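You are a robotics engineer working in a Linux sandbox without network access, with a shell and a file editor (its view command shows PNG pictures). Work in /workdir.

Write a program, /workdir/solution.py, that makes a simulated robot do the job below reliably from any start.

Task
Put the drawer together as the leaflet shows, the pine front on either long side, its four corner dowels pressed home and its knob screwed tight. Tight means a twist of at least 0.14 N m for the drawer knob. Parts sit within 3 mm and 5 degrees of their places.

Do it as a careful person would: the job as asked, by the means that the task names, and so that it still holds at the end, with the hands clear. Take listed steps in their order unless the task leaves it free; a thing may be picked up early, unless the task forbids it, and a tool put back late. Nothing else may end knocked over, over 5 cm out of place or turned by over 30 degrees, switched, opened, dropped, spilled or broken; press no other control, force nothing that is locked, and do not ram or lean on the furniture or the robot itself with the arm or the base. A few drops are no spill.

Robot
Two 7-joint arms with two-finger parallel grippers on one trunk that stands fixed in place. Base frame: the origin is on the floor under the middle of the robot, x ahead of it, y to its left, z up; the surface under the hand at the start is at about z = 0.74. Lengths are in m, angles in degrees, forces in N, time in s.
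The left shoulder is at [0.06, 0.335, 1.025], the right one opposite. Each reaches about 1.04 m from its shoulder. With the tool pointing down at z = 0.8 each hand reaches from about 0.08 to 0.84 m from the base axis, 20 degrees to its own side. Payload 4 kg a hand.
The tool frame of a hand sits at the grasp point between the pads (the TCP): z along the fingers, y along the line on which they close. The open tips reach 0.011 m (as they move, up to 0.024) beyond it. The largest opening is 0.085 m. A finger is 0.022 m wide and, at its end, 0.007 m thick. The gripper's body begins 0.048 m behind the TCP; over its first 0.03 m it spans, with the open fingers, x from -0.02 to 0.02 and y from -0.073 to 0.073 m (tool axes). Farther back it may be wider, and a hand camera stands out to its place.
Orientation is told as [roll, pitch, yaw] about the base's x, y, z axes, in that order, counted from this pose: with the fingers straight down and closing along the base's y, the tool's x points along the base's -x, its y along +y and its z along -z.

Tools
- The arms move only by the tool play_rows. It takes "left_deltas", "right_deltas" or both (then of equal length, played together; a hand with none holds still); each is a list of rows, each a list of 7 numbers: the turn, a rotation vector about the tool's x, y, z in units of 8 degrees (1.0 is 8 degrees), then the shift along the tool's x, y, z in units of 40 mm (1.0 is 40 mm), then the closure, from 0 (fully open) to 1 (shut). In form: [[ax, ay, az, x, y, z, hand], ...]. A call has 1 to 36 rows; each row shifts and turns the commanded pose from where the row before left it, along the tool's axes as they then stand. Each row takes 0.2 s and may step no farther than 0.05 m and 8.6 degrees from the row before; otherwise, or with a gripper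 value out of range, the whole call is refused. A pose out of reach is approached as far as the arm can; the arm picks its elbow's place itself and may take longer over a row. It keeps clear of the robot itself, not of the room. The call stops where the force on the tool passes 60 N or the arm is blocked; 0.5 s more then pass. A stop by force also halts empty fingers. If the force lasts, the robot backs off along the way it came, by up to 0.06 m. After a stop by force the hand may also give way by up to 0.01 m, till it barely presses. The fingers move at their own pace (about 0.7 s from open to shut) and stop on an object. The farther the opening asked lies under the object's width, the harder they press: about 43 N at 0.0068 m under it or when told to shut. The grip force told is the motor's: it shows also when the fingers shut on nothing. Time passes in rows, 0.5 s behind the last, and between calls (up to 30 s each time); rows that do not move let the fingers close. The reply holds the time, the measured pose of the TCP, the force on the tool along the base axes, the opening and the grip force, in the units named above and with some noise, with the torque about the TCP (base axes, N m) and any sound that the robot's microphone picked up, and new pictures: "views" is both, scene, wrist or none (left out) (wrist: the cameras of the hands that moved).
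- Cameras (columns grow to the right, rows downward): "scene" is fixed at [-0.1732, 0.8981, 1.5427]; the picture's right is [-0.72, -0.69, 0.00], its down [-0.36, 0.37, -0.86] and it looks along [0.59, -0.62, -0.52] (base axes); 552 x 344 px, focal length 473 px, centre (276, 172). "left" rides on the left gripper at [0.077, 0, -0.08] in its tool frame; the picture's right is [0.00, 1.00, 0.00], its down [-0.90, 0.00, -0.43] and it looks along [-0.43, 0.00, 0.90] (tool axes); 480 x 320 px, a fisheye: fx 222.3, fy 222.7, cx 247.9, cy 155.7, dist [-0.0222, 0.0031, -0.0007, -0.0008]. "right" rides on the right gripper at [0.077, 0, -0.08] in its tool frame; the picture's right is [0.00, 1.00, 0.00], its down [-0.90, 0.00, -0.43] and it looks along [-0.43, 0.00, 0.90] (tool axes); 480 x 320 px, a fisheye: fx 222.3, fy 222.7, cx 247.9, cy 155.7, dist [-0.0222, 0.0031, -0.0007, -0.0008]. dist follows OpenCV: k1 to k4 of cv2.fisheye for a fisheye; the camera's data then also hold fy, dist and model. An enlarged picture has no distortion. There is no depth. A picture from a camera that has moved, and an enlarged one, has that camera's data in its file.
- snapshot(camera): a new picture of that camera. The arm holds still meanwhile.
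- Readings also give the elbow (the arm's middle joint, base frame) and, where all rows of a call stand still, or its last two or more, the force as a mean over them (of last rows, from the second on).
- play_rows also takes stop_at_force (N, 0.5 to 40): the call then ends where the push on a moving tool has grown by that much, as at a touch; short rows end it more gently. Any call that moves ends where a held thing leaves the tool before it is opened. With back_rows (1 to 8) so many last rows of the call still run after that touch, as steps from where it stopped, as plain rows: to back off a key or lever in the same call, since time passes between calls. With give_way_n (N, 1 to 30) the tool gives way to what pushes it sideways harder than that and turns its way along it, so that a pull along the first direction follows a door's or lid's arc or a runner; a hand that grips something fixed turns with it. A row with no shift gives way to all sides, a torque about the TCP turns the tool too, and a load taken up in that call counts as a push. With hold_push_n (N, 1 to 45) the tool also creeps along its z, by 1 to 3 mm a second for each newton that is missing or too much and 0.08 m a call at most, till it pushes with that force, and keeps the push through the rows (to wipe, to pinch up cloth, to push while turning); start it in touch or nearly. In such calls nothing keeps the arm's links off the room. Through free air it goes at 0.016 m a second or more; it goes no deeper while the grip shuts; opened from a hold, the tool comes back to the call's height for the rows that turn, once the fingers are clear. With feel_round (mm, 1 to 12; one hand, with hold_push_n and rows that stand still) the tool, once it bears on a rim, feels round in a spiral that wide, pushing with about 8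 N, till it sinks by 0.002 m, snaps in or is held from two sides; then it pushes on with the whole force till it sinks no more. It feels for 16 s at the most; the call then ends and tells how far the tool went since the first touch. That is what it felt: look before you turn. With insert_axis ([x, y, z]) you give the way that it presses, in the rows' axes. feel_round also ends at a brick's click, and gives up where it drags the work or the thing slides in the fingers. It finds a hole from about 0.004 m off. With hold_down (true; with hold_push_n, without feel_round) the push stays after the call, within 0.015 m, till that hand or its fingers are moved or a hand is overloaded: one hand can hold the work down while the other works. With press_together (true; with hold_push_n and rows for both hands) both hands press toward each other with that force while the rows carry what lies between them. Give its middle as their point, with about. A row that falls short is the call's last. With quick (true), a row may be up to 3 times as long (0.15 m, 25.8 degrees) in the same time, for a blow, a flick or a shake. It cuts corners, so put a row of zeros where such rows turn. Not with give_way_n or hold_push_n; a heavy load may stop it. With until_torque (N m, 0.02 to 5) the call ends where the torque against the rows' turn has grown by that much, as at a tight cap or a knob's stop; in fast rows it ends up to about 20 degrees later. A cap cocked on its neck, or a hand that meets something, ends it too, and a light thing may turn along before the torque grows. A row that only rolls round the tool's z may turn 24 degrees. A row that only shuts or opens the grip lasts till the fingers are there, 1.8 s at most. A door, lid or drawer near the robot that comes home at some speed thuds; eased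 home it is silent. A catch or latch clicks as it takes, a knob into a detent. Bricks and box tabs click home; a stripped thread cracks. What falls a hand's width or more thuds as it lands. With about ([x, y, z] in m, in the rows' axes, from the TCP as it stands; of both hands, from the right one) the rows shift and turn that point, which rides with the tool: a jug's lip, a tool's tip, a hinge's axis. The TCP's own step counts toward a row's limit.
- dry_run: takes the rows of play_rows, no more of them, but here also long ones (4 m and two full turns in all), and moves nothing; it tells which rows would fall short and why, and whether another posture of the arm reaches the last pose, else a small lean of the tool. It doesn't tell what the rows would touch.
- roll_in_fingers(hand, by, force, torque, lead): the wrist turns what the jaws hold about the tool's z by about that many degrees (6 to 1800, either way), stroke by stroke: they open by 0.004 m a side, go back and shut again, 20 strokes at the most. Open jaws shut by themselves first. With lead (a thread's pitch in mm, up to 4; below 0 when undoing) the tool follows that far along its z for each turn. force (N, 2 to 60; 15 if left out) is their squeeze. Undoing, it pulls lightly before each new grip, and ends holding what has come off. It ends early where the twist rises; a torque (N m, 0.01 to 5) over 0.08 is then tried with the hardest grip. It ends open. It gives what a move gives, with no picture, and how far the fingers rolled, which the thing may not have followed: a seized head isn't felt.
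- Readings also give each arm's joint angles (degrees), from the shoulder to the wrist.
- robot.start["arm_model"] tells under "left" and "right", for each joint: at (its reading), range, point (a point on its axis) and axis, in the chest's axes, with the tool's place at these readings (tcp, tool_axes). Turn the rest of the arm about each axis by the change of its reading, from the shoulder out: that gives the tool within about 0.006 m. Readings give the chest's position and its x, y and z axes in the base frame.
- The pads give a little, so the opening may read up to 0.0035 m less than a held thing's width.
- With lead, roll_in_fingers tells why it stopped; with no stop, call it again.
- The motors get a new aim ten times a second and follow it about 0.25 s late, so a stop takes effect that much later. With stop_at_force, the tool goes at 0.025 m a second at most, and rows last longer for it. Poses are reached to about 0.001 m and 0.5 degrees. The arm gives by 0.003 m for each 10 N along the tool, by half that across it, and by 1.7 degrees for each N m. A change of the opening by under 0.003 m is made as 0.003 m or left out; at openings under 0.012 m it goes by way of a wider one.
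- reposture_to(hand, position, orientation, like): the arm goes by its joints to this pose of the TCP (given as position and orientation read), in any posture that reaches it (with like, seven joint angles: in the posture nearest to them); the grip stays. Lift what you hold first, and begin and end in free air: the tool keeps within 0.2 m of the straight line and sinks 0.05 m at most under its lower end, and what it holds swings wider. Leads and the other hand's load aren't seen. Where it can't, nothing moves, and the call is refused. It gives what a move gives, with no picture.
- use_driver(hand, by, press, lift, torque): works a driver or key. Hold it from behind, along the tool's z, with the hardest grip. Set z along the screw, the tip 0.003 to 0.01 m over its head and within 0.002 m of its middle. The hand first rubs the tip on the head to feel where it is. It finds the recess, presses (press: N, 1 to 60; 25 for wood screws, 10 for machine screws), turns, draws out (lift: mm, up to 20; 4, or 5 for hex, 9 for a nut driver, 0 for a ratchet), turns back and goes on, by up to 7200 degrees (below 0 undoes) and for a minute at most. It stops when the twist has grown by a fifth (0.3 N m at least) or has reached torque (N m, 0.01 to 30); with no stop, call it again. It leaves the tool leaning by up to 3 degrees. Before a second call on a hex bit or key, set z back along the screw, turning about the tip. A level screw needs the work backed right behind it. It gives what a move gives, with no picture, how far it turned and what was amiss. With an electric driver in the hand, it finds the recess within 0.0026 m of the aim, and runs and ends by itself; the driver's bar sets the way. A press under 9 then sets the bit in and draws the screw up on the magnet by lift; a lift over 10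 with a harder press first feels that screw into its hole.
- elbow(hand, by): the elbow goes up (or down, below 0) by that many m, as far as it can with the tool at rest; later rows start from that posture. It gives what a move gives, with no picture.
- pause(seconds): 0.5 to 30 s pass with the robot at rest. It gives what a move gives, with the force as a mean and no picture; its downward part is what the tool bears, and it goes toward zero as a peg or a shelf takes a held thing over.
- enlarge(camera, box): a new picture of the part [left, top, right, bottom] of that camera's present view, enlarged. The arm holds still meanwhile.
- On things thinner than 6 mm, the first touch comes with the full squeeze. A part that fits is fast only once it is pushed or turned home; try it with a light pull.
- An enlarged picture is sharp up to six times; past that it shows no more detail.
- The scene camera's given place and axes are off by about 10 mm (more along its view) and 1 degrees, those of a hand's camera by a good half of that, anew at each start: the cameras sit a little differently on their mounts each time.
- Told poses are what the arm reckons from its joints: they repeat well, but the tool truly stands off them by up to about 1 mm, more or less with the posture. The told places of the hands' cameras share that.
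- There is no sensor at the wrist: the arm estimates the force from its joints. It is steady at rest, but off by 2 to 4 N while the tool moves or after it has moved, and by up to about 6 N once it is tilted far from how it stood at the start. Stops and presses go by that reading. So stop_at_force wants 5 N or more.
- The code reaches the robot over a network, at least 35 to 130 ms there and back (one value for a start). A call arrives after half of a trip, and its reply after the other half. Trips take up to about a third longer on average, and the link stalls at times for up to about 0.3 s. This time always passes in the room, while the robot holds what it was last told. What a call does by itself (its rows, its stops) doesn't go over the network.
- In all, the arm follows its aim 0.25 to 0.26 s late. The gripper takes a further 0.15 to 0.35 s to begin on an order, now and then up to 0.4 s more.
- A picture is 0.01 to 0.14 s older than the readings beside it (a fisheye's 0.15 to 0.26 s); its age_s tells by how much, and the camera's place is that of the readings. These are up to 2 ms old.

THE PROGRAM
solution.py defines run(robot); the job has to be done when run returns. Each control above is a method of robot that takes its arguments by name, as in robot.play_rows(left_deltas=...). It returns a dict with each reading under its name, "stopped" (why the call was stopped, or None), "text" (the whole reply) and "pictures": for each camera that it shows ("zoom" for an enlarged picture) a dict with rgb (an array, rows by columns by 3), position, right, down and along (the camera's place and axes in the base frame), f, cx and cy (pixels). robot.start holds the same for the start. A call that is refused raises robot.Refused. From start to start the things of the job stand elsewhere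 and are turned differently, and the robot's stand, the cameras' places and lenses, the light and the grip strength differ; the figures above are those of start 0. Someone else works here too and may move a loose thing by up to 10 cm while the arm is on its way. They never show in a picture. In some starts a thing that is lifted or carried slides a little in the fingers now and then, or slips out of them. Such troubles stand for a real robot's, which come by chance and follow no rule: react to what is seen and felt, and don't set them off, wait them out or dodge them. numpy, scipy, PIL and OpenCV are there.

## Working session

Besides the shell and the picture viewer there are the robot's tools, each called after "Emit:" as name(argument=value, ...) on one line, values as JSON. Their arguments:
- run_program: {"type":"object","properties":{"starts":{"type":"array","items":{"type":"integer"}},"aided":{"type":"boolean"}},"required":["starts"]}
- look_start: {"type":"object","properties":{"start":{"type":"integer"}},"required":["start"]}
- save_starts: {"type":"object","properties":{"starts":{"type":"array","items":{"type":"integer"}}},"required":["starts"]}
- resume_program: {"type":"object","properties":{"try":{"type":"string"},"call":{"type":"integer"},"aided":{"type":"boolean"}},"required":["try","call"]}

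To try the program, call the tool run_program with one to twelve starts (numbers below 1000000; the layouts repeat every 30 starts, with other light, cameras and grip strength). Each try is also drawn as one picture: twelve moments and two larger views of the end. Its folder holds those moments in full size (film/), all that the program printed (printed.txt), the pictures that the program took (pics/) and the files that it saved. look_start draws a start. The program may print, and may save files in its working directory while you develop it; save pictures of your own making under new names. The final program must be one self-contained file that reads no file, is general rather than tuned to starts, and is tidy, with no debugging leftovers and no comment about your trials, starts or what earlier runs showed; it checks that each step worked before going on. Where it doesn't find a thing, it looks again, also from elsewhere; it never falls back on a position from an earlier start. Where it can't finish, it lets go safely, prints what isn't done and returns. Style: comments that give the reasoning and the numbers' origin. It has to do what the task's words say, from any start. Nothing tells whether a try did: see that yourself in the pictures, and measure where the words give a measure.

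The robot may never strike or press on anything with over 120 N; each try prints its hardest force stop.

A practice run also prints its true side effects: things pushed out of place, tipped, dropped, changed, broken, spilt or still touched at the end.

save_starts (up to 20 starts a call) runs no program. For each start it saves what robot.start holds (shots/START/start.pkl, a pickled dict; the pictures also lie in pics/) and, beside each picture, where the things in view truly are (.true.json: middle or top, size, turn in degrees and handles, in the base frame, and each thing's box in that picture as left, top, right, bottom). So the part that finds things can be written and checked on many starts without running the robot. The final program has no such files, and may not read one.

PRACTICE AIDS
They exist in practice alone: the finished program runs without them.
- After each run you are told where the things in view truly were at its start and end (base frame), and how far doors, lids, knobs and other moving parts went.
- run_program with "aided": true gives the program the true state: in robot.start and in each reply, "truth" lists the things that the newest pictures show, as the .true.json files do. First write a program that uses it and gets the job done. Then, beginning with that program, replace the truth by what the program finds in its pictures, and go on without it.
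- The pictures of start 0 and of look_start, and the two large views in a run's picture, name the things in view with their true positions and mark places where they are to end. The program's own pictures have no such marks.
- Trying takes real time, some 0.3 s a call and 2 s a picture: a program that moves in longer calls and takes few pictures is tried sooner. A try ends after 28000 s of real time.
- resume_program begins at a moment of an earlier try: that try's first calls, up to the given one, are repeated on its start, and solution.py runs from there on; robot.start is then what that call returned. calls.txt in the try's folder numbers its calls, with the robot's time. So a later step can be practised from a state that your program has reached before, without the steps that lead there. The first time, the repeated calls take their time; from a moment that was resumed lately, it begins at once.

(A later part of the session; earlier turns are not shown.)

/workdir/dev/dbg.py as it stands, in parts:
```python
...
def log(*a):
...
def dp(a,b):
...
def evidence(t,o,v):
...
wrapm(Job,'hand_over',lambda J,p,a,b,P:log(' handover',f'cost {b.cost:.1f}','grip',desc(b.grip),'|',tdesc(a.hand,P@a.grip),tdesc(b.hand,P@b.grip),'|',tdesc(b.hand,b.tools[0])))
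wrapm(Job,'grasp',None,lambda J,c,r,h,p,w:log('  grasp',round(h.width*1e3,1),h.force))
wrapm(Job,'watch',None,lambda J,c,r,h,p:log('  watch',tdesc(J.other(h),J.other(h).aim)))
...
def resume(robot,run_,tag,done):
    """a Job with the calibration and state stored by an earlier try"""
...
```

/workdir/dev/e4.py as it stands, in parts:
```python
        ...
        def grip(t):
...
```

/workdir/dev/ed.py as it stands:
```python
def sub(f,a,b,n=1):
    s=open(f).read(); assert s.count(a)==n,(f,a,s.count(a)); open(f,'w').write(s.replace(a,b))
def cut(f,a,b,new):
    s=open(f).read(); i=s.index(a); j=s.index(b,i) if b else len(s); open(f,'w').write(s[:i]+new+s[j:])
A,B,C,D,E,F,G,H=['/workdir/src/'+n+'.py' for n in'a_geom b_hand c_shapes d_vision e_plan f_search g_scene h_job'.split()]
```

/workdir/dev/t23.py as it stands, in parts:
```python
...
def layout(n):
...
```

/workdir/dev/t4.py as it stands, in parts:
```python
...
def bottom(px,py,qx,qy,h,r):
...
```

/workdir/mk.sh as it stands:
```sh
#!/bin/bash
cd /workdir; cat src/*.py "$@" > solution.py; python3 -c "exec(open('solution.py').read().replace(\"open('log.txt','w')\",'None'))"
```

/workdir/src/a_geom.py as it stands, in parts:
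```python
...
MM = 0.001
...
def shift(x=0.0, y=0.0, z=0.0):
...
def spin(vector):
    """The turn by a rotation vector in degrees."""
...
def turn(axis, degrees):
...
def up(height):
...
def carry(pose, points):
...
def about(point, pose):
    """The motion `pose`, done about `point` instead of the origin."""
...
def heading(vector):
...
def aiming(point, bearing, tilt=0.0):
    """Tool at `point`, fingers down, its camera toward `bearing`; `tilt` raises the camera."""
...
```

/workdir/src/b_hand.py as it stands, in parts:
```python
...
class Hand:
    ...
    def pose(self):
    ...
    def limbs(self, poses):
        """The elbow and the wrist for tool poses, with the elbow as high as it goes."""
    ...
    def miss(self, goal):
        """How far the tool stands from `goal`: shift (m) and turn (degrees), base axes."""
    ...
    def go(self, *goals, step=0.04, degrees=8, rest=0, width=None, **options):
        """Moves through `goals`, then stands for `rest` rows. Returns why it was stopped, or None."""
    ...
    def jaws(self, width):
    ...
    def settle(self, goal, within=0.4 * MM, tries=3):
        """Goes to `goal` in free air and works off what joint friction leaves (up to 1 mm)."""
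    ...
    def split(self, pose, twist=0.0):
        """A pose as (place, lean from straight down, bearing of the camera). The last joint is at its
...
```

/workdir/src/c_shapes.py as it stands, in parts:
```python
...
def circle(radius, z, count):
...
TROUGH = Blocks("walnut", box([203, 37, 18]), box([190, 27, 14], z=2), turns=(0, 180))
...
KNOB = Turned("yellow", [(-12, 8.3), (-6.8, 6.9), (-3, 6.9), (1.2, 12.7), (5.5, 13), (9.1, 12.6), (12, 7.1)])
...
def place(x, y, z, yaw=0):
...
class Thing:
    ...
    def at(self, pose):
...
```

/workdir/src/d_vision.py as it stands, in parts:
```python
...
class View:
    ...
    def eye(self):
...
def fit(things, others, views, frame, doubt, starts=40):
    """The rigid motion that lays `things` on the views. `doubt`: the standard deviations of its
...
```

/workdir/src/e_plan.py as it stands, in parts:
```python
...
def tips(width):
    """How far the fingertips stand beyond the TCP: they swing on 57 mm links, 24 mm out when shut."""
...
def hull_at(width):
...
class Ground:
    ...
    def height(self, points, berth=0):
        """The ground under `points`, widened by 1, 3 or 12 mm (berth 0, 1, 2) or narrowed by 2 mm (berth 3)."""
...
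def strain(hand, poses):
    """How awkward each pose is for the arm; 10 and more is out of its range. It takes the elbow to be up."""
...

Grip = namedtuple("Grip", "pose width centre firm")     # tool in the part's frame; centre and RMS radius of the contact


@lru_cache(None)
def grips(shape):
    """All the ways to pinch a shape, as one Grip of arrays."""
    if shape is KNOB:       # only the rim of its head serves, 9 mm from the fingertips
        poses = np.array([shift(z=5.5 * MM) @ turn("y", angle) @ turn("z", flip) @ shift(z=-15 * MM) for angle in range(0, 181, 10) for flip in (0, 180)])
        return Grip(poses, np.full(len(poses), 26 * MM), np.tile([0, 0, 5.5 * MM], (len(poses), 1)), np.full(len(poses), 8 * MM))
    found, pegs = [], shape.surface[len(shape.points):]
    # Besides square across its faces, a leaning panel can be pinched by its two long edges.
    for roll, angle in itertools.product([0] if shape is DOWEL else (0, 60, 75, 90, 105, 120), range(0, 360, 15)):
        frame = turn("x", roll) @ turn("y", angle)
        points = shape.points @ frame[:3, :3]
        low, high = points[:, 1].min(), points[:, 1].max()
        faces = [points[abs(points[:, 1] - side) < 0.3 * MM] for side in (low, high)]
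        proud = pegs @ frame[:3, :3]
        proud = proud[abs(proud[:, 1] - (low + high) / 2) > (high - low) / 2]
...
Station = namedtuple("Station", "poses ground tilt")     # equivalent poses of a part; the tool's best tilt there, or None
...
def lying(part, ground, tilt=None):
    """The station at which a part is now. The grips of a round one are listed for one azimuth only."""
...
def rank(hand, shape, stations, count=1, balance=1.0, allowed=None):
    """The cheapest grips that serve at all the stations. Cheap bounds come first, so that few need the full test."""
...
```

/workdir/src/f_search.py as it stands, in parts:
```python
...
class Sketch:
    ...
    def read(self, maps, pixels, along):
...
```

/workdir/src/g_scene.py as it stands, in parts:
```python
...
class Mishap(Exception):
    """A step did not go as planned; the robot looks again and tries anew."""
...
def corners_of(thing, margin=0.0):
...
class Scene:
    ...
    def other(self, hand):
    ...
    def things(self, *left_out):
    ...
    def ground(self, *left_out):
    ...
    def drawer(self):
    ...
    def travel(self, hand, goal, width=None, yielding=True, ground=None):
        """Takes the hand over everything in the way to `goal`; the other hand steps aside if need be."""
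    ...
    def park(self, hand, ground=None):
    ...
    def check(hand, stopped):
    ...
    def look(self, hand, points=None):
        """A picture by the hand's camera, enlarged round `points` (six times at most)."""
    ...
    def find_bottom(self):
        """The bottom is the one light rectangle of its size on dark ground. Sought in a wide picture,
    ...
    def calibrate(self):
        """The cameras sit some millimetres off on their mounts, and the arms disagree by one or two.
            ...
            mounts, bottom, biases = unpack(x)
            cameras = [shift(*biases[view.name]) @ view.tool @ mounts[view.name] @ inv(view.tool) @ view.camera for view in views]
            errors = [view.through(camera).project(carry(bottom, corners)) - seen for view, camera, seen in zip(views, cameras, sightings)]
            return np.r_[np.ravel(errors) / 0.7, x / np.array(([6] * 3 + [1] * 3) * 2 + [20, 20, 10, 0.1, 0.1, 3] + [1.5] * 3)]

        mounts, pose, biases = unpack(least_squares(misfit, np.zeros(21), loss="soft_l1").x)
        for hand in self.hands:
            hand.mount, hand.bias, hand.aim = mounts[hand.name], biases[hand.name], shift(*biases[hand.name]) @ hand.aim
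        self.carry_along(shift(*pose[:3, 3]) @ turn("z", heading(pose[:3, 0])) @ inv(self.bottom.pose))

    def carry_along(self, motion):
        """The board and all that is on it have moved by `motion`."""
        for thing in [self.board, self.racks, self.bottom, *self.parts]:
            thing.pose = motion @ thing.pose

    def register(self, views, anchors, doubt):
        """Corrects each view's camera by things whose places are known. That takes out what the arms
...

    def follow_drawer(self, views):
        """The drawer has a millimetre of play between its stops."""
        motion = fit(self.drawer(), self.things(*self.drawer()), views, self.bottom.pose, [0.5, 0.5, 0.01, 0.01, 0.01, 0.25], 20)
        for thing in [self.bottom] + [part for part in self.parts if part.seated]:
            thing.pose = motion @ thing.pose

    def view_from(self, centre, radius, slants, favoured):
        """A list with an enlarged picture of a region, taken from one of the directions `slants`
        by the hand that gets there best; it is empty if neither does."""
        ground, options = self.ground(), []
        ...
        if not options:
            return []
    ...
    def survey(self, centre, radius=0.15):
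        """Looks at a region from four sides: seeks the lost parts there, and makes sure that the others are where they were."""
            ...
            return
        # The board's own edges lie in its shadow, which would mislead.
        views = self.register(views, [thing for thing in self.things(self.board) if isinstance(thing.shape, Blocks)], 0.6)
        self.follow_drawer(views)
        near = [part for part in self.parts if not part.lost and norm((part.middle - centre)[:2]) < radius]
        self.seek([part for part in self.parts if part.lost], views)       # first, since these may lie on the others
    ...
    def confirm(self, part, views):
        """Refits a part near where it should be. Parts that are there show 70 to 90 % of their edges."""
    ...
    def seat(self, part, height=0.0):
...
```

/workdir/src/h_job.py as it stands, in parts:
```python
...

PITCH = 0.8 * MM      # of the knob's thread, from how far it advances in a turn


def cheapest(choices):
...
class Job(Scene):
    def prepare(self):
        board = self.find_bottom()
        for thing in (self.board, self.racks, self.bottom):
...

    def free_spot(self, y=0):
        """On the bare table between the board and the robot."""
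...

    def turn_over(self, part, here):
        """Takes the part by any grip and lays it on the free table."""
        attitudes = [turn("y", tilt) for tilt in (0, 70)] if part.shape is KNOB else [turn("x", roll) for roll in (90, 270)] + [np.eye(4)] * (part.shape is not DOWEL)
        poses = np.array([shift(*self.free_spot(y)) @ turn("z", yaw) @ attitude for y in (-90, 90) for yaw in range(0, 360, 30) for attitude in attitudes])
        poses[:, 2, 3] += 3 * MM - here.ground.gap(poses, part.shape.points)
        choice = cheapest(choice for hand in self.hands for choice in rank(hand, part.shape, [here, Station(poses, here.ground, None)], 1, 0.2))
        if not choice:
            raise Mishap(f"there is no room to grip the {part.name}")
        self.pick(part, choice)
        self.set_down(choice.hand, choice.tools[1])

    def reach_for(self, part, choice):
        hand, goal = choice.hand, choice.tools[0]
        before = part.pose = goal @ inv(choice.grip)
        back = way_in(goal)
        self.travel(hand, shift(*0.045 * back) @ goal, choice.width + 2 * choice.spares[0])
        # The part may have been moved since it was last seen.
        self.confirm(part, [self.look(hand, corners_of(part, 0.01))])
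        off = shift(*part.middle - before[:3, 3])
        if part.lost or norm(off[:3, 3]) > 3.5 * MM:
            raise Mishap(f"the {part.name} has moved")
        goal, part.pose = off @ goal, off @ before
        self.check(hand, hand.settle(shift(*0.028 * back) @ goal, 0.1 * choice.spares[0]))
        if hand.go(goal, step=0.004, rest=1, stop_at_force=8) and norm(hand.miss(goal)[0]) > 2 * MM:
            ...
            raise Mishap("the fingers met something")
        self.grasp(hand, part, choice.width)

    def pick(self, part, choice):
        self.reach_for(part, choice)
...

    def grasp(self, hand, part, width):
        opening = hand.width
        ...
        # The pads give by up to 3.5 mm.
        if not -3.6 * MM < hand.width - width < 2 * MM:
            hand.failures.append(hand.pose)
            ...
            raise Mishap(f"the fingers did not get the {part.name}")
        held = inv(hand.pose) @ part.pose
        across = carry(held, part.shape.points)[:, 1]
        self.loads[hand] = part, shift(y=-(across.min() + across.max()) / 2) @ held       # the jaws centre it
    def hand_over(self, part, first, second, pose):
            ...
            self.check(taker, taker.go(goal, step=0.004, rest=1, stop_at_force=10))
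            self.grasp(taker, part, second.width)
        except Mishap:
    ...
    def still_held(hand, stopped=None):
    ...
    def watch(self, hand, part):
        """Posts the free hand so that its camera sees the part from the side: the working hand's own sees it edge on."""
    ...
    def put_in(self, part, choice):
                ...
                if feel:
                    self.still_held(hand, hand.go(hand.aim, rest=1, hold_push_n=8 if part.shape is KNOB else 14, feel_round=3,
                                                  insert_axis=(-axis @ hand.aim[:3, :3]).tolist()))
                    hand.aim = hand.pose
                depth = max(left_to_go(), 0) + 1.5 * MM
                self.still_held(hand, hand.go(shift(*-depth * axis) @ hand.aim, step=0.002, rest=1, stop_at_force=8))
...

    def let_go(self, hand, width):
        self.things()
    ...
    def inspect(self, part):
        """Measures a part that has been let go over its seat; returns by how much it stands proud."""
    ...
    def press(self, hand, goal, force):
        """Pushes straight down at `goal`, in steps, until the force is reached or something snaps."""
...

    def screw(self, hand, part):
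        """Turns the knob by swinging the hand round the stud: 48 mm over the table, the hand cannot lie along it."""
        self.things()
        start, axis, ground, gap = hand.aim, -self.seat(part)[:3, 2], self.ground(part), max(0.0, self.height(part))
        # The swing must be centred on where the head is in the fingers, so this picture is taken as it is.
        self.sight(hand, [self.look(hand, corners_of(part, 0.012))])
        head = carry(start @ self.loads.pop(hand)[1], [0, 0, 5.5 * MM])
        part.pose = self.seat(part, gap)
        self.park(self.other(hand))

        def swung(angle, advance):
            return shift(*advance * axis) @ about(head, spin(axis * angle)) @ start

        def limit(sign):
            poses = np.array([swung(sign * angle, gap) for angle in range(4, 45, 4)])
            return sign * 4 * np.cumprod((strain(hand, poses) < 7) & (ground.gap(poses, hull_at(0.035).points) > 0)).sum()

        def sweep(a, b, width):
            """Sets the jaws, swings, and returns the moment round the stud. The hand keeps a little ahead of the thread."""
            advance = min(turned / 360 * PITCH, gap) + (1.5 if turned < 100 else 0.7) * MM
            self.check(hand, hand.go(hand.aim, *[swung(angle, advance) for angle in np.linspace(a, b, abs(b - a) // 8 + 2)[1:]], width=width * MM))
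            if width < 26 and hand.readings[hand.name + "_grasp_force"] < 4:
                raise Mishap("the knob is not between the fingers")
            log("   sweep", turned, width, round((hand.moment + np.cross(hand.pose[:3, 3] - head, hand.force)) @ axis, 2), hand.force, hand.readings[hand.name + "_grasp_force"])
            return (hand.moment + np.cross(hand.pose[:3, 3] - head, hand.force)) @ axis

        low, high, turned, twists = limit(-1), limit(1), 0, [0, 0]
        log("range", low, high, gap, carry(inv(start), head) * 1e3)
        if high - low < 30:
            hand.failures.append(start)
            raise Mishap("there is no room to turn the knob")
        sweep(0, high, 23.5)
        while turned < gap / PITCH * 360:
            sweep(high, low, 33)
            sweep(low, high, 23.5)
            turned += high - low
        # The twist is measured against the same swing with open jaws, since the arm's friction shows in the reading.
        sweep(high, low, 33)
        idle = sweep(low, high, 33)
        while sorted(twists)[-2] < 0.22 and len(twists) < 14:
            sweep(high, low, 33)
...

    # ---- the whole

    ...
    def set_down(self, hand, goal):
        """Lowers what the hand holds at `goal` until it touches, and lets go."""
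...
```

```bash
cd /workdir; grep -v sweep runs/034_start1/log.txt | head -32 | cut -c1-200; grep "sweep" runs/034_start1/log.txt | awk '{ if ($6!="33") printf "%s %s:%s%s,%s,%s ; ", $2,$5,$7,$8,$9,$10 }' | cut -c1-1900; grep sweep runs/034_start1/log.txt | sed -n '10p;12p;14p' | cut -c1-80
```

```text
[0 0s 1r] INSTALL knob [588.3 228.9 766.9] x[100   0   0] z[  0  -1 100]
[0 0s 1r]  pick cost 2.6 w26 [4.5 7. ] grip [-9.6  0.  17. ] x[-77   0 -64] z[ 64   0 -77] | left [588.3 238.5 783.9] lean[-39.7   0. ] b90 left [510.9  59.7 797.9] lean[  0.2 -50. ] b0
[2 973s 6r]   confirm knob  [ 1.   1.1  1.3 -0.1  0.4  0. ] [33. 83.] 
[8 981s 13r]   grasp 25.6 [0.2 0.1 1.6]
[12 999s 32r]   watch right [ 467.  -124.8  868.3] lean[ 59.1 -10.4] b80
[14 999s 33r]   sight [ 0.3 -0.3  1.  -0.3  0.2  0.3] [45. 73.] rel seat [-26.1  -0.2  -0. ] d001_sight
[18 1001s 39r]   sight [ 0.3  0.1  0.   0.2 -0.1 -0.1] [43. 72.] rel seat [-16.2   0.   -0.5] d002_sight
[20 1005s 45r]    stop left stopped in row 6 (left hand): the force on the tool changed by as much as w F [-0.3  0.8  0.3] w 25.6
[22 1005s 47r]   sight [-0.8 -0.  -0.4 -0.1 -0.1  0.1] [43. 78.] rel seat [-9.7 -0.1 -0.7] d003_sight
[23 1023s 111r]     the left tool went since the first touch: [0.0047, 0.0023, 0.004]
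[25 1024s 116r]   sight [-0.2  0.  -0.1 -0.2 -0.2  0.2] [31. 74.] rel seat [-4.6  2.3  3.9] d004_sight
[26 1029s 134r] range -28 44 0.004356563029416227 [-0.5 -0.3 15.5]
[93 1264s 1031r] twists [0.0, 0.0, 0.06, 0.28, 0.18, 0.38]
[105 1279s 1084r] steps 33 0.13 0.17 0.31 0.2 0.32 0.02 -0.05 0.16 0.2 pause 0.12 2.9 
[107 1285s 1107r] whole 0.21 
[119 1299s 1159r] steps 23.5 0.41 0.48 0.26 0.21 0.53 -0.01 0.12 0.3 0.21 pause 0.18 17.6 
[121 1306s 1186r] whole 0.08 
[133 1322s 1237r] steps 22 0.46 0.18 0.45 0.43 0.44 0.13 0.38 0.38 0.22 pause 0.19 20.5 
[135 1329s 1264r] whole 0.16 
[147 1344s 1322r] steps 0 0.76 0.97 0.62 0.74 0.86 0.34 0.65 0.6 0.37 pause 0.35 46.0 
[149 1352s 1351r] whole 0.43 
[152 1362s 1367r]   watch right [ 478.3 -124.5  868. ] lean[ 59.1 -10.4] b80
[154 1362s 1369r]   register [ 1.2 -0.1  0.2 -0.2 -0.   0.4] [ 4.   1.  -0.1 -0.4  0.3  0.5]
[154 1362s 1369r]   inspect None [ 0.   1.   0.1 -0.   0.4  0.3] [50.33, 0.4] d005_inspect
[154 1362s 1369r] Traceback (most recent call last):
  File "solution.py", line 1880, in run
    J.install(J.parts[-1]); J.survey(J.bottom.middle,.14)
    ~~~~~~~~~^^^^^^^^^^^^^
  File "solution.py", line 1812, in g
    try: r=f(self,*a,**k)
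           ~^^^^^^^^^^^^^
  File "solution.py", line 1691, in install
1032s 0:0.15[-11.8,-5.3,2.3] ; 1039s 0:0.06[,3.5,-12.8 ; 1046s 72:0.12[,3.1,-12.7 ; 1053s 144:0.05[,4.9,-13.3 ; 1060s 216:0.09[,1.8,-12.2 ; 1067s 288:-0.19[,0.3,-11.3 ; 1074s 360:-0.05[,1.,-10.7 ; 1082s 432:0.28[,3.2,-12.3 ; 1088s 504:0.09[,3.6,-11.4 ; 1096s 576:0.11[,2.,-12.1 ; 1103s 648:-0.01[,2.6,-11.3 ; 1110s 720:0.0[,2.4,-10.1 ; 1117s 792:-0.14[,0.5,-8.8 ; 1124s 864:0.12[,0.7,-10.4 ; 1131s 936:-0.02[,0.1,-9.7 ; 1138s 1008:-0.05[,0.2,-8.1 ; 1145s 1080:0.1[,0.6,-9.7 ; 1152s 1152:-0.08[,-1.,-10.5 ; 1159s 1224:0.16[,-1.1,-11.1 ; 1166s 1296:-0.04[,-3.2,-10.1 ; 1174s 1368:0.04[-1.9,-7.,1.9] ; 1180s 1440:0.12[-2.4,-4.8,0.7] ; 1188s 1512:-0.03[-2.3,-8.5,-0.3] ; 1196s 1584:0.16[-4.6,-6.4,1.7] ; 1203s 1656:0.22[-2.6,-5.8,0. ; 1210s 1728:0.21[-3.3,-6.6,1.2] ; 1216s 1800:-0.0[-2.8,-5.5,1.3] ; 1223s 1872:0.2[-4.8,-8.1,1.5] ; 1230s 1944:-0.01[-3.3,-7.,1.4] ; 1243s 2016:0.15[-3.5,-5.3,0.2] ; 1250s 2016:-0.08[-4.,-9.5,1.2] ; 1257s 2016:0.02[-5.2,-8.7,-0.4] ; 1264s 2016:-0.17[-4.3,-6.6,1.1] ; 1306s 2016:0.13[-5.3,-8.5,-0.8] ; 1329s 2016:0.04[-6.1,-8.7,-0.7] ; 1352s 2016:-0.23[-5.9,-7.2,1.9] ; 
[36 1064s 257r]    sweep 288 33 -0.16 [-0.3  0.4 -0.6] 0.0
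[38 1071s 278r]    sweep 360 33 -0.42 [-0.1  1.8 -0.9] 0.0
[40 1078s 300r]    sweep 432 33 -0.02 [-0.2 -0.6  0.6] 0.0
```

```bash
cd /workdir && grep -h -B3 -A3 "since the first" runs/032_start*/log.txt | cut -c1-150 | grep -v "inspect\|flips\|INSTALL\|pick" | head -24; cat > dev/t27.py <<'EOF'
exec(open('/workdir/dev/t23.py').read().split("if 't23'")[0])
for n in (13,6):
    J=layout(n)
    for p in J.parts[:-2]: p.pose=J.seat(p); p.seated=True
    p=J.parts[-2]; g=J.ground(p); here=lying(p,g); print(p.middle,heading(p.pose[:3,0]))
    for h in J.hands:
        for c in rank(h,p.shape,[here],3,.05): T=c.tools[0]; print(h.name,round(c.cost,1),round(strain(h,T),1),c.grip[:3,3]*1e3,T[:3,2],T[:3,0],round(norm(h.limbs(T)[1]-h.shoulder),3),c.width,c.spares)
EOF
python3 dev/t27.py
```

```text
[85 212s 170r]    stop left stopped in row 6 (left hand): the force on the tool changed by as much as w F [-0.2  2.6 -0.4] w 12.0
[87 212s 172r]   sight [-0.  -0.1 -0.3  0.3 -0.1  0.2] [69. 85.] rel seat [-0.1  0.3  7.7] d005_sight
[88 221s 192r]    stop left stopped in row 2 (left hand): it sank and bears again, or is held from two  F [1.1 1.4 1.3] w 12.0
[88 221s 192r]     the left tool went since the first touch: [-0.0012, 0.0, -0.0001]
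[89 222s 196r]   let go [-1.  -0.4  0.2] [0.  1.8 4.3]
--
[410 764s 843r]    stop left stopped in row 19 (left hand): the force on the tool changed by as much as  F [-0.2 -1.1  1. ] w 6.0
[412 764s 845r]   sight [-0.1  0.2 -0.3  0.1 -0.3 -0.1] [29. 66.] rel seat [ 0.2 -0.1 20.2] d037_sight
[413 777s 896r]    stop left stopped in row 2 (left hand): it sank and bears again, or is held from two  F [-1.  -0.5  1.3] w 6.0
[413 777s 896r]     the left tool went since the first touch: [0.0002, 0.0007, -0.0001]
[414 778s 900r]   let go [ 1.  -0.1  0.1] [-2.8 -0.2  5.5]
[0.81 0.2  0.76] -87.0
[0.8  0.04 0.76] 92.99999999999999
left 13.3 10.0 [82.21  0.   25.65] [ 0.04 -0.71 -0.71] [-0.04  0.71 -0.71] 0.72 0.037 [np.float64(0.007)]
left 13.5 9.8 [104.47   0.    25.28] [ 0.04 -0.71 -0.71] [-0.04  0.71 -0.71] 0.72 0.037 [np.float64(0.007)]
left 20.0 9.9 [85.4   0.   28.83] [ 0.04 -0.71 -0.71] [-0.04  0.71 -0.71] 0.72 0.037 [np.float64(0.007)]
```

```bash
cd /workdir && python3 - <<'EOF'
exec(open('dev/ed.py').read())
# --- feeling in
sub(H,'''                    self.still_held(hand, hand.go(hand.aim, rest=1, hold_push_n=8 if part.shape is KNOB else 14, feel_round=3,
                                                  insert_axis=(-axis @ hand.aim[:3, :3]).tolist()))
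                    hand.aim = hand.pose
''','''                    self.feel_round(hand, part)
''')
sub(H,'''    def let_go(self''','''    def feel_round(self, hand, part):
        """The part bears on a rim; it is moved round, lightly pressed, so that it slips in."""
        frame = self.seat(part)[:3, :3]
        if part.shape is KNOB:      # a small circle that ends where it began, since the stud would take the drawer along
            ring = np.r_[[[0, 0, -2]], circle(0.8, -2, 8), circle(1.4, -2.5, 10), [[0, 0, -2]]] * MM
            self.still_held(hand, hand.go(*[shift(*frame @ offset) @ hand.aim for offset in ring]))
        else:
            self.still_held(hand, hand.go(hand.aim, rest=1, hold_push_n=14, feel_round=3, insert_axis=(-frame[:, 2] @ hand.aim[:3, :3]).tolist()))
            hand.aim = hand.pose

    def let_go(self''')
cut(H,'    def screw(','    # ---- the whole','''    def screw(self, hand, part):
        """Turns the knob by swinging the hand round the stud: 48 mm over the table, the hand cannot lie along it."""
        self.things()
        start, axis, ground, gap = hand.aim, -self.seat(part)[:3, 2], self.ground(part), max(0.0, self.height(part))
        del self.loads[hand]
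        self.park(self.other(hand))

        def swung(angle, advance):
            return shift(*advance * axis) @ about(carry(start, RIM_IN_HAND), spin(axis * angle)) @ start

        def limit(sign):
            poses = np.array([swung(sign * angle, gap) for angle in range(4, 45, 4)])
            return sign * 4 * np.cumprod((strain(hand, poses) < 7) & (ground.gap(poses, hull_at(0.035).points) > 0)).sum()

        def sweep(a, b, width):
            """Sets the jaws and swings. The hand keeps a little ahead of the thread, and more so till that has caught."""
            advance = min(turned / 360 * PITCH, gap) + (1.0 if turned < 100 else 0.4) * MM
            self.check(hand, hand.go(hand.aim, *[swung(angle, advance) for angle in np.linspace(a, b, abs(b - a) // 8 + 2)[1:]], width=width * MM))
            log("   sweep", turned, width, hand.force, hand.readings[hand.name + "_grasp_force"])
            if width < 26 and hand.readings[hand.name + "_grasp_force"] < 4:
                raise Mishap("the knob is not between the fingers")

        low, high, turned, twists = limit(-1), limit(1), 0, [0, 0, 0]
        if high - low < 30:
            hand.failures.append(start)
            raise Mishap("there is no room to turn the knob")
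        sweep(0, high, 23.5)
        sweep(high, 0, 33)
        # A swing off the stud's axis would drag the drawer about, so the hand centres itself on the freed knob.
        self.confirm(part, [self.look(hand, corners_of(part, 0.012))])
        if part.lost:
            raise Mishap("the knob has come off")
        log("range", low, high, gap, (carry(part.pose, RIM) - carry(start, RIM_IN_HAND)) * 1e3, (carry(part.pose, RIM) - carry(hand.pose, RIM_IN_HAND)) * 1e3)
        start = shift(*carry(part.pose, RIM) - carry(start, RIM_IN_HAND)) @ start
        sweep(0, low, 33)
        while turned < gap / PITCH * 360:
            sweep(low, high, 23.5)
            sweep(high, low, 33)
            turned += high - low
        # The pads slip at 0.01 N m for each newton of squeeze, which spares the thread: 20 mm makes some 35 N.
        while np.mean(twists[-3:]) < TIGHT and len(twists) < 18:
            sweep(low, high, 20 if len(twists) < 12 else 0)
            # The reading jumps by 0.15 N m with each move, so the twist is what goes when the fingers open.
            moment, force = hand.moment, hand.force
            hand.jaws(0.033)
            twists.append((hand.moment - moment + np.cross(hand.pose[:3, 3] - carry(hand.pose, RIM_IN_HAND), hand.force - force)) @ axis)
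            log("twist", round(twists[-1], 2), hand.force - force)
            sweep(high, low, 33)
        sweep(low, 0, 33)
        self.check(hand, hand.go(shift(*-0.02 * axis) @ hand.aim, step=0.012, rest=2))
        self.watch(hand, part)
        proud = self.inspect(part)
        if proud > 1.5 * MM or np.mean(twists[-3:]) < TIGHT:
            part.jammed = proud > max(gap - 0.7 * MM, 3.5 * MM)       # the thread has not caught
            raise Mishap("the knob is not tight")

''')
sub(H,'''how far it advances in a turn
''','''how far it advances in a turn
TIGHT = 0.22          # N m: the 0.14 asked for, and the scatter of the readings
''')
sub(E,'''        poses = np.array([shift(z=5.5 * MM) @ turn("y", angle) @ turn("z", flip) @ shift(z=-15 * MM) for angle in range(0, 181, 10) for flip in (0, 180)])
        return Grip(poses, np.full(len(poses), 26 * MM), np.tile([0, 0, 5.5 * MM], (len(poses), 1)), np.full(len(poses), 8 * MM))
''','''        poses = np.array([shift(*RIM) @ turn("y", angle) @ turn("z", flip) @ shift(*-RIM_IN_HAND) for angle in range(0, 181, 10) for flip in (0, 180)])
        return Grip(poses, np.full(len(poses), 26 * MM), np.tile(RIM, (len(poses), 1)), np.full(len(poses), 8 * MM))
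''')
sub(E,'''       # only the rim of its head serves, 9 mm from the fingertips''','')
sub(E,'''RMS radius of the contact
''','''RMS radius of the contact
RIM, RIM_IN_HAND = np.array([[0, 0, 5.5], [0, 0, 15]]) * MM      # the knob is held by the rim of its head, 8 mm from the fingertips
''')
# --- following the board and the drawer
cut(G,'    def follow_drawer(','    def view_from(','''    def follow(self, anchors, riders, views):
        """Moves `riders` if the views show `anchors` clearly better a few millimetres away."""
        others = self.things(*anchors)
        motion = fit(anchors, others, views, self.bottom.pose, [2, 2, 0.01, 0.01, 0.01, 0.6])
        (_, before), (expected, after) = (evidence([thing.at(by @ thing.pose) for thing in anchors], others, views) for by in (np.eye(4), motion))
        log("  follow", anchors[0].name, dp(motion @ self.bottom.pose, self.bottom.pose), np.round([expected, before * 100, after * 100]))
        if after - before > max(0.06, 15 / (expected + 1)):
            for thing in riders:
                thing.pose = motion @ thing.pose

''')
cut(G,"        # The board's own edges lie","        near = [part for part",'''        # The board can slide on the table, and the drawer between its stops. The board's own edges lie in shadow.
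        self.follow([self.racks], [self.board, self.racks, self.bottom, *self.parts], views)
        self.follow(self.drawer(), [self.bottom] + [part for part in self.parts if part.seated], views)
        views = self.register(views, [thing for thing in self.things(self.board) if isinstance(thing.shape, Blocks)], 0.6)
''')
sub(G,'''        self.carry_along(shift(*pose[:3, 3]) @ turn("z", heading(pose[:3, 0])) @ inv(self.bottom.pose))

    def carry_along(self, motion):
        """The board and all that is on it have moved by `motion`."""
        for thing in [self.board, self.racks, self.bottom, *self.parts]:
            thing.pose = motion @ thing.pose
''','''        self.lay_out(shift(*pose[:3, 3]) @ turn("z", heading(pose[:3, 0])))

    def lay_out(self, pose):
        """Expects the kit on a board at `pose`; the surveys then check each part."""
        self.board.pose = self.racks.pose = self.bottom.pose = pose
        for part in self.parts:
            part.pose = pose @ part.slot
''')
cut(H,'        board = self.find_bottom()','    def free_spot','''        self.lay_out(self.find_bottom())
        self.calibrate()
        for y in (-230, 0, 240):
            self.survey((self.board.pose @ place(55, y, 0))[:3, 3], 0.17)

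''')
# --- skew picks
sub(H,'''        hand, goal = choice.hand, choice.tools[0]
        before = part.pose = goal @ inv(choice.grip)
''','''        hand, goal, before = choice.hand, choice.tools[0], part.middle
''')
sub(H,'''        off = shift(*part.middle - before[:3, 3])
        if part.lost or norm(off[:3, 3]) > 3.5 * MM:
            raise Mishap(f"the {part.name} has moved")
        goal, part.pose = off @ goal, off @ before
''','''        if part.lost or norm(part.middle - before) > 3.5 * MM:
            raise Mishap(f"the {part.name} has moved")
        goal = shift(*part.middle - before) @ goal
''')
sub(H,'''        self.grasp(hand, part, choice.width)

    def pick''','''        self.grasp(hand, part.at(goal @ inv(choice.grip)).pose, part, choice.width)

    def pick'''.replace('part.at(goal @ inv(choice.grip)).pose, part','part, goal @ inv(choice.grip)'))
sub(H,'def grasp(self, hand, part, width):','def grasp(self, hand, part, pose, width):')
sub(H,'held = inv(hand.pose) @ part.pose\n        across','held = inv(hand.pose) @ pose\n        across')
sub(H,'self.grasp(taker, part, second.width)','self.grasp(taker, part, part.pose, second.width)')
sub(H,'hand.width - width < 2 * MM','hand.width - width < 3 * MM')
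cut(H,'    def turn_over(','    def reach_for(','''    def turn_over(self, part, here):
        """Takes the part by any grip and lays it on the free table, as handily as that grip allows."""
        flat = [turn("x", 90), turn("x", 270)]
        attitudes = {KNOB: [[np.eye(4)], [turn("y", 70)]], TROUGH: [[np.eye(4)], flat]}.get(part.shape, [flat])
        # A hand reaches farther if it leans; a part that stands high enough can be pinched 10 degrees askew.
        tall = np.ptp(corners_of(part)[:, 2]) > 15 * MM and isinstance(part.shape, Blocks)
        askew = here._replace(poses=[part.pose @ turn("x", roll) for roll in (-10, 10)])
        for rests, source in itertools.product(attitudes, [here, askew][:1 + tall]):
            poses = np.array([shift(*self.free_spot(y)) @ turn("z", yaw) @ rest for y in (-90, 90) for yaw in range(0, 360, 30) for rest in rests])
            poses[:, 2, 3] += 3 * MM - here.ground.gap(poses, part.shape.points)
            choice = cheapest(choice for hand in self.hands for choice in rank(hand, part.shape, [source, Station(poses, here.ground, None)], 1, 0.2))
            if choice:
                self.pick(part, choice)
                return self.set_down(choice.hand, choice.tools[1])
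        raise Mishap(f"there is no room to grip the {part.name}")

''')
EOF
sed -i "s/lambda J,c,r,h,p,w:log('  grasp'/lambda J,c,r,h,*a:log('  grasp'/" dev/dbg.py; ./mk.sh dev/dbg.py
cat > dev/t27.py <<'EOF'
exec(open('/workdir/dev/t23.py').read().split("if 't23'")[0])
for n in (13,6):
    J=layout(n)
    for p in J.parts[:-2]: p.pose=J.seat(p); p.seated=True
    p=J.parts[-2]; g=J.ground(p); here=lying(p,g); print(p.middle,heading(p.pose[:3,0]))
    def pick(p,c): h=c.hand; T=c.tools[0]; print(h.name,round(c.cost,1),round(strain(h,T),1),c.grip[:3,3]*1e3,T[:3,2],T[:3,0],round(norm(h.limbs(T)[1]-h.shoulder),3),c.width,c.spares,c.tools[1][:3,3])
    J.pick=pick; J.set_down=lambda *a:0
    try: J.turn_over(p,here)
    except Mishap as m: print(m)
EOF
python3 dev/t27.py
```

```text
[0.81 0.2  0.76] -87.0
left 4.4 3.7 [-12.1    0.    20.97] [ 0.18 -0.49 -0.85] [ 0.04  0.87 -0.49] 0.687 0.037 [np.float64(0.007), np.float64(0.007)] [0.43 0.03 0.77]
[0.8  0.04 0.76] 92.99999999999999
left 15.7 10.0 [82.21  0.   25.65] [ 0.04 -0.71 -0.71] [-0.04  0.71 -0.71] 0.72 0.037 [np.float64(0.007), np.float64(0.007)] [0.42 0.18 0.78]
```

```bash
cd /workdir && cat > dev/p3.py <<'EOF'
def run(robot):
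    try:
        J,d=resume(robot,'032_start1','d056',0)
        t=J.parts[-2]; t.pose,t.seated=J.seat(t),True
        for k,tilt in ((5,0),(5,6),(4,0)):
            h=J.hands[1]; pt=J.seat(J.parts[k])[:3,3]+[0,0,.0215]; goal=aiming(pt,heading(pt-h.shoulder),tilt)@up(-tips(0))
            J.press(h,goal,56)
    except Exception: log(traceback.format_exc()); print(traceback.format_exc()[-600:])
EOF
./mk.sh dev/dbg.py dev/p3.py
```

```text
(no output)
```

Emit:
resume_program(try="runs/032_start1", call=537)

```text
start 1: the program ran to its end; ended at 1022 s after 36 calls; force stops 0; side effects: none; picture: runs/035_start1/film.png
truly, at the start (base frame, m): drawer side middle [0.75, 0.375, 0.782], turned -90.0 degrees; drawer side middle [0.75, 0.327, 0.782], turned 90.0 degrees; drawer back middle [0.67, -0.18, 0.782], turned 0.0 degrees; pine drawer front middle [0.67, -0.25, 0.779], turned 0.0 degrees; long divider middle [0.67, -0.1, 0.78], turned 0.0 degrees; long divider middle [0.67, -0.138, 0.78], turned 0.0 degrees; short divider middle [0.585, 0.375, 0.78], turned -90.0 degrees; short divider middle [0.585, 0.337, 0.78], turned -90.0 degrees; short divider middle [0.585, 0.299, 0.78], turned -90.0 degrees; short divider middle [0.585, 0.261, 0.78], turned -90.0 degrees; pencil trough middle [0.757, 0.038, 0.764], turned 88.0 degrees; drawer knob middle [0.589, 0.229, 0.767], turned 77.0 degrees; drawer bottom middle [0.615, 0.06, 0.764], turned -90.0 degrees; drawer board middle [0.67, 0.06, 0.756], turned -90.0 degrees
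truly, at the end (base frame, m): drawer side middle [0.615, 0.169, 0.788], turned -90.0 degrees; drawer side middle [0.615, -0.049, 0.788], turned 90.0 degrees; drawer back middle [0.679, 0.061, 0.788], turned 90.0 degrees; pine drawer front middle [0.546, 0.06, 0.788], turned -90.0 degrees; long divider middle [0.645, 0.06, 0.786], turned 90.0 degrees; long divider middle [0.585, 0.06, 0.786], turned 90.0 degrees; short divider middle [0.615, 0.136, 0.786], turned -90.0 degrees; short divider middle [0.615, 0.086, 0.786], turned -90.0 degrees; short divider middle [0.615, 0.034, 0.786], turned -90.0 degrees; short divider middle [0.616, -0.016, 0.786], turned -90.0 degrees; pencil trough middle [0.616, 0.06, 0.801], turned -90.0 degrees; drawer knob middle [0.589, 0.229, 0.767], turned 77.0 degrees; walnut dowel middle [0.551, 0.169, 0.792], turned -168.0 degrees; walnut dowel middle [0.679, 0.17, 0.792], turned -82.0 degrees; walnut dowel middle [0.552, -0.049, 0.792], turned 173.0 degrees; walnut dowel middle [0.68, -0.048, 0.792], turned 170.0 degrees
```

```bash
cd /workdir && cat runs/035_start1/log.txt | cut -c1-420
```

```text
[3 976s 10r]    stop right stopped in row 9 (right hand): the force on the tool changed by as much as  F [1.5 1.  0.1] w 0.0
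[10 986s 45r]    stop right stopped in row 3 (right hand): the arm was blocked (hand on something outside); the commanded pose is now the measured one F [-0.1  1.7  1.6] w 0.0
[11 988s 47r]   pressed   -131/998.9:1,0,2 44/845.8:2,-1,-1 8/837.3:2,1,0 0/837.0:1,1,6 -5/836.8:-0,0,13 -11/836.7:0,1,20 -17/836.6:-0,1,27 -23/836.5:-1,0,32 -29/836.4:-1,-0,40 -36/837.3:-0,2,2 -23/860.6:0,2,-2 [24. 62.  1. 38. -1. 80.  1.]
[13 992s 53r]    stop right stopped in row 8 (right hand): the force on the tool changed by as much as  F [-0.1  0.7 -0.5] w 0.0
[21 1002s 87r]    stop right stopped in row 2 (right hand): the arm was blocked (hand on something outside); the commanded pose is now the measured one F [-1.1  1.6  0.4] w 0.0
[22 1004s 90r]   pressed   19/843.4:1,0,-2 8/837.2:-0,1,-0 0/836.9:-0,2,5 -6/836.8:-3,1,12 -12/836.7:-5,0,20 -18/836.7:-6,-0,27 -23/836.6:-8,-1,34 -29/836.5:-10,-2,42 -35/836.4:-12,-3,47 -40/837.3:-1,2,0 -23/860.5:0,2,-1 [24. 55.  0. 52. -0. 66.  1.]
[24 1008s 96r]    stop right stopped in row 8 (right hand): the force on the tool changed by as much as  F [1.  0.3 0.5] w 0.0
[34 1022s 140r]   pressed   19/843.8:0,-0,-1 8/837.2:1,0,0 0/836.9:1,-0,8 -5/836.7:0,-1,17 -11/836.6:-1,-2,26 -17/836.5:-3,-3,34 -23/836.4:-5,-4,43 -29/836.3:-4,-4,48 -33/836.2:-5,-4,53 -35/836.2:-5,-3,52 -36/836.2:-4,-2,55 -64/862.5:0,1,-2 [29. 44. -1. 76.  1. 60. -0.]
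```

```bash
cd /workdir && cat > dev/p3.py <<'EOF'
def run(robot):
    try:
        J,d=resume(robot,'032_start1','d056',0)
        t=J.parts[-2]; t.pose,t.seated=J.seat(t),True
        h=J.hands[1]; pt=J.seat(J.parts[5])[:3,3]+[0,0,.0215]; goal=aiming(pt,heading(pt-h.shoulder),0)@up(-tips(0))
        J.travel(h,up(.008)@goal,0.0)
        for mode in ('small','hold','big'):
            h.go(up(-.025)@goal,step=.002,stop_at_force=8); o=[]
            def note(s): o.append(f"{(h.aim[2,3]-h.pose[2,3])*1e3:.0f}:{h.force[2]:.0f}{'!' if s else ''}[{norm(h.miss(goal)[0][:2])*1e3:.0f}]")
            def step(d,**k):
                s=h.go(shift(*-h.miss(goal)[0]*[1,1,0])@up(-d*MM)@h.aim,**k); note(s); return s
            for _ in range(4): step(8,step=.004,rest=1)
            if mode=='small':
                for _ in range(12):
                    if step(2) or h.force[2]>55: break
            if mode=='hold':
                for _ in range(2): note(h.go(h.aim,rest=8,hold_push_n=45))
                step(2); step(2); step(2)
            if mode=='big': step(5); step(12)
            log(mode,*o); h.go(up(.008)@goal,step=.01,rest=2); h.aim=h.pose; h.settle(up(.008)@goal)
    except Exception: log(traceback.format_exc()); print(traceback.format_exc()[-600:])
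EOF
./mk.sh dev/dbg.py dev/p3.py
```

```text
(no output)
```

Emit:
resume_program(try="runs/032_start1", call=537)

```text
start 1: the program ran to its end; ended at 1025 s after 41 calls; force stops 0; side effects: none; picture: runs/036_start1/film.png
truly, at the start (base frame, m): drawer side middle [0.75, 0.375, 0.782], turned -90.0 degrees; drawer side middle [0.75, 0.327, 0.782], turned 90.0 degrees; drawer back middle [0.67, -0.18, 0.782], turned 0.0 degrees; pine drawer front middle [0.67, -0.25, 0.779], turned 0.0 degrees; long divider middle [0.67, -0.1, 0.78], turned 0.0 degrees; long divider middle [0.67, -0.138, 0.78], turned 0.0 degrees; short divider middle [0.585, 0.375, 0.78], turned -90.0 degrees; short divider middle [0.585, 0.337, 0.78], turned -90.0 degrees; short divider middle [0.585, 0.299, 0.78], turned -90.0 degrees; short divider middle [0.585, 0.261, 0.78], turned -90.0 degrees; pencil trough middle [0.757, 0.038, 0.764], turned 88.0 degrees; drawer knob middle [0.589, 0.229, 0.767], turned 77.0 degrees; drawer bottom middle [0.615, 0.06, 0.764], turned -90.0 degrees; drawer board middle [0.67, 0.06, 0.756], turned -90.0 degrees
truly, at the end (base frame, m): drawer side middle [0.614, 0.169, 0.788], turned -90.0 degrees; drawer side middle [0.616, -0.049, 0.788], turned 90.0 degrees; drawer back middle [0.679, 0.061, 0.788], turned 90.0 degrees; pine drawer front middle [0.545, 0.06, 0.788], turned -90.0 degrees; long divider middle [0.645, 0.06, 0.786], turned 90.0 degrees; long divider middle [0.585, 0.06, 0.786], turned 90.0 degrees; short divider middle [0.614, 0.136, 0.786], turned -89.0 degrees; short divider middle [0.615, 0.086, 0.786], turned -89.0 degrees; short divider middle [0.615, 0.034, 0.786], turned -89.0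 degrees; short divider middle [0.616, -0.016, 0.786], turned -89.0 degrees; pencil trough middle [0.615, 0.06, 0.801], turned -90.0 degrees; drawer knob middle [0.589, 0.229, 0.767], turned 77.0 degrees; walnut dowel middle [0.55, 0.169, 0.792], turned -167.0 degrees; walnut dowel middle [0.678, 0.17, 0.792], turned -82.0 degrees; walnut dowel middle [0.552, -0.049, 0.792], turned 173.0 degrees; walnut dowel middle [0.68, -0.048, 0.792], turned 171.0 degrees
```

```bash
cd /workdir && grep -v "changed by" runs/036_start1/log.txt | cut -c1-300
```

```text
[10 985s 48r]    stop right stopped in row 1 (right hand): the arm was blocked; the commanded pose is now the measured one F [0.4 1.3 0.8] w 0.0
[10 985s 48r] small -8:9[1] -16:18[1] -23:27[2] -31:36[2] -33:37[2] -35:39[1] 0:1![2]
[24 1005s 111r]    stop right stopped in row 1 (right hand): the arm was blocked (hand on something outside); the commanded pose is now the measured one F [0.4 0.4 3.3] w 0.0
[25 1006s 114r] hold -7:8[1] -15:18[1] -23:27[1] -31:36[1] -31:46[2] -31:46[2] -33:46[2] 0:3![1] -2:5[1]
[36 1021s 160r]    stop right stopped in row 1 (right hand): the arm was blocked (hand on something outside); the commanded pose is now the measured one F [-1.3 -0.8  0.9] w 0.0
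[36 1021s 160r] big -8:8[1] -16:17[1] -23:27[1] -31:35[1] -36:41[1] 0:1![3]
```

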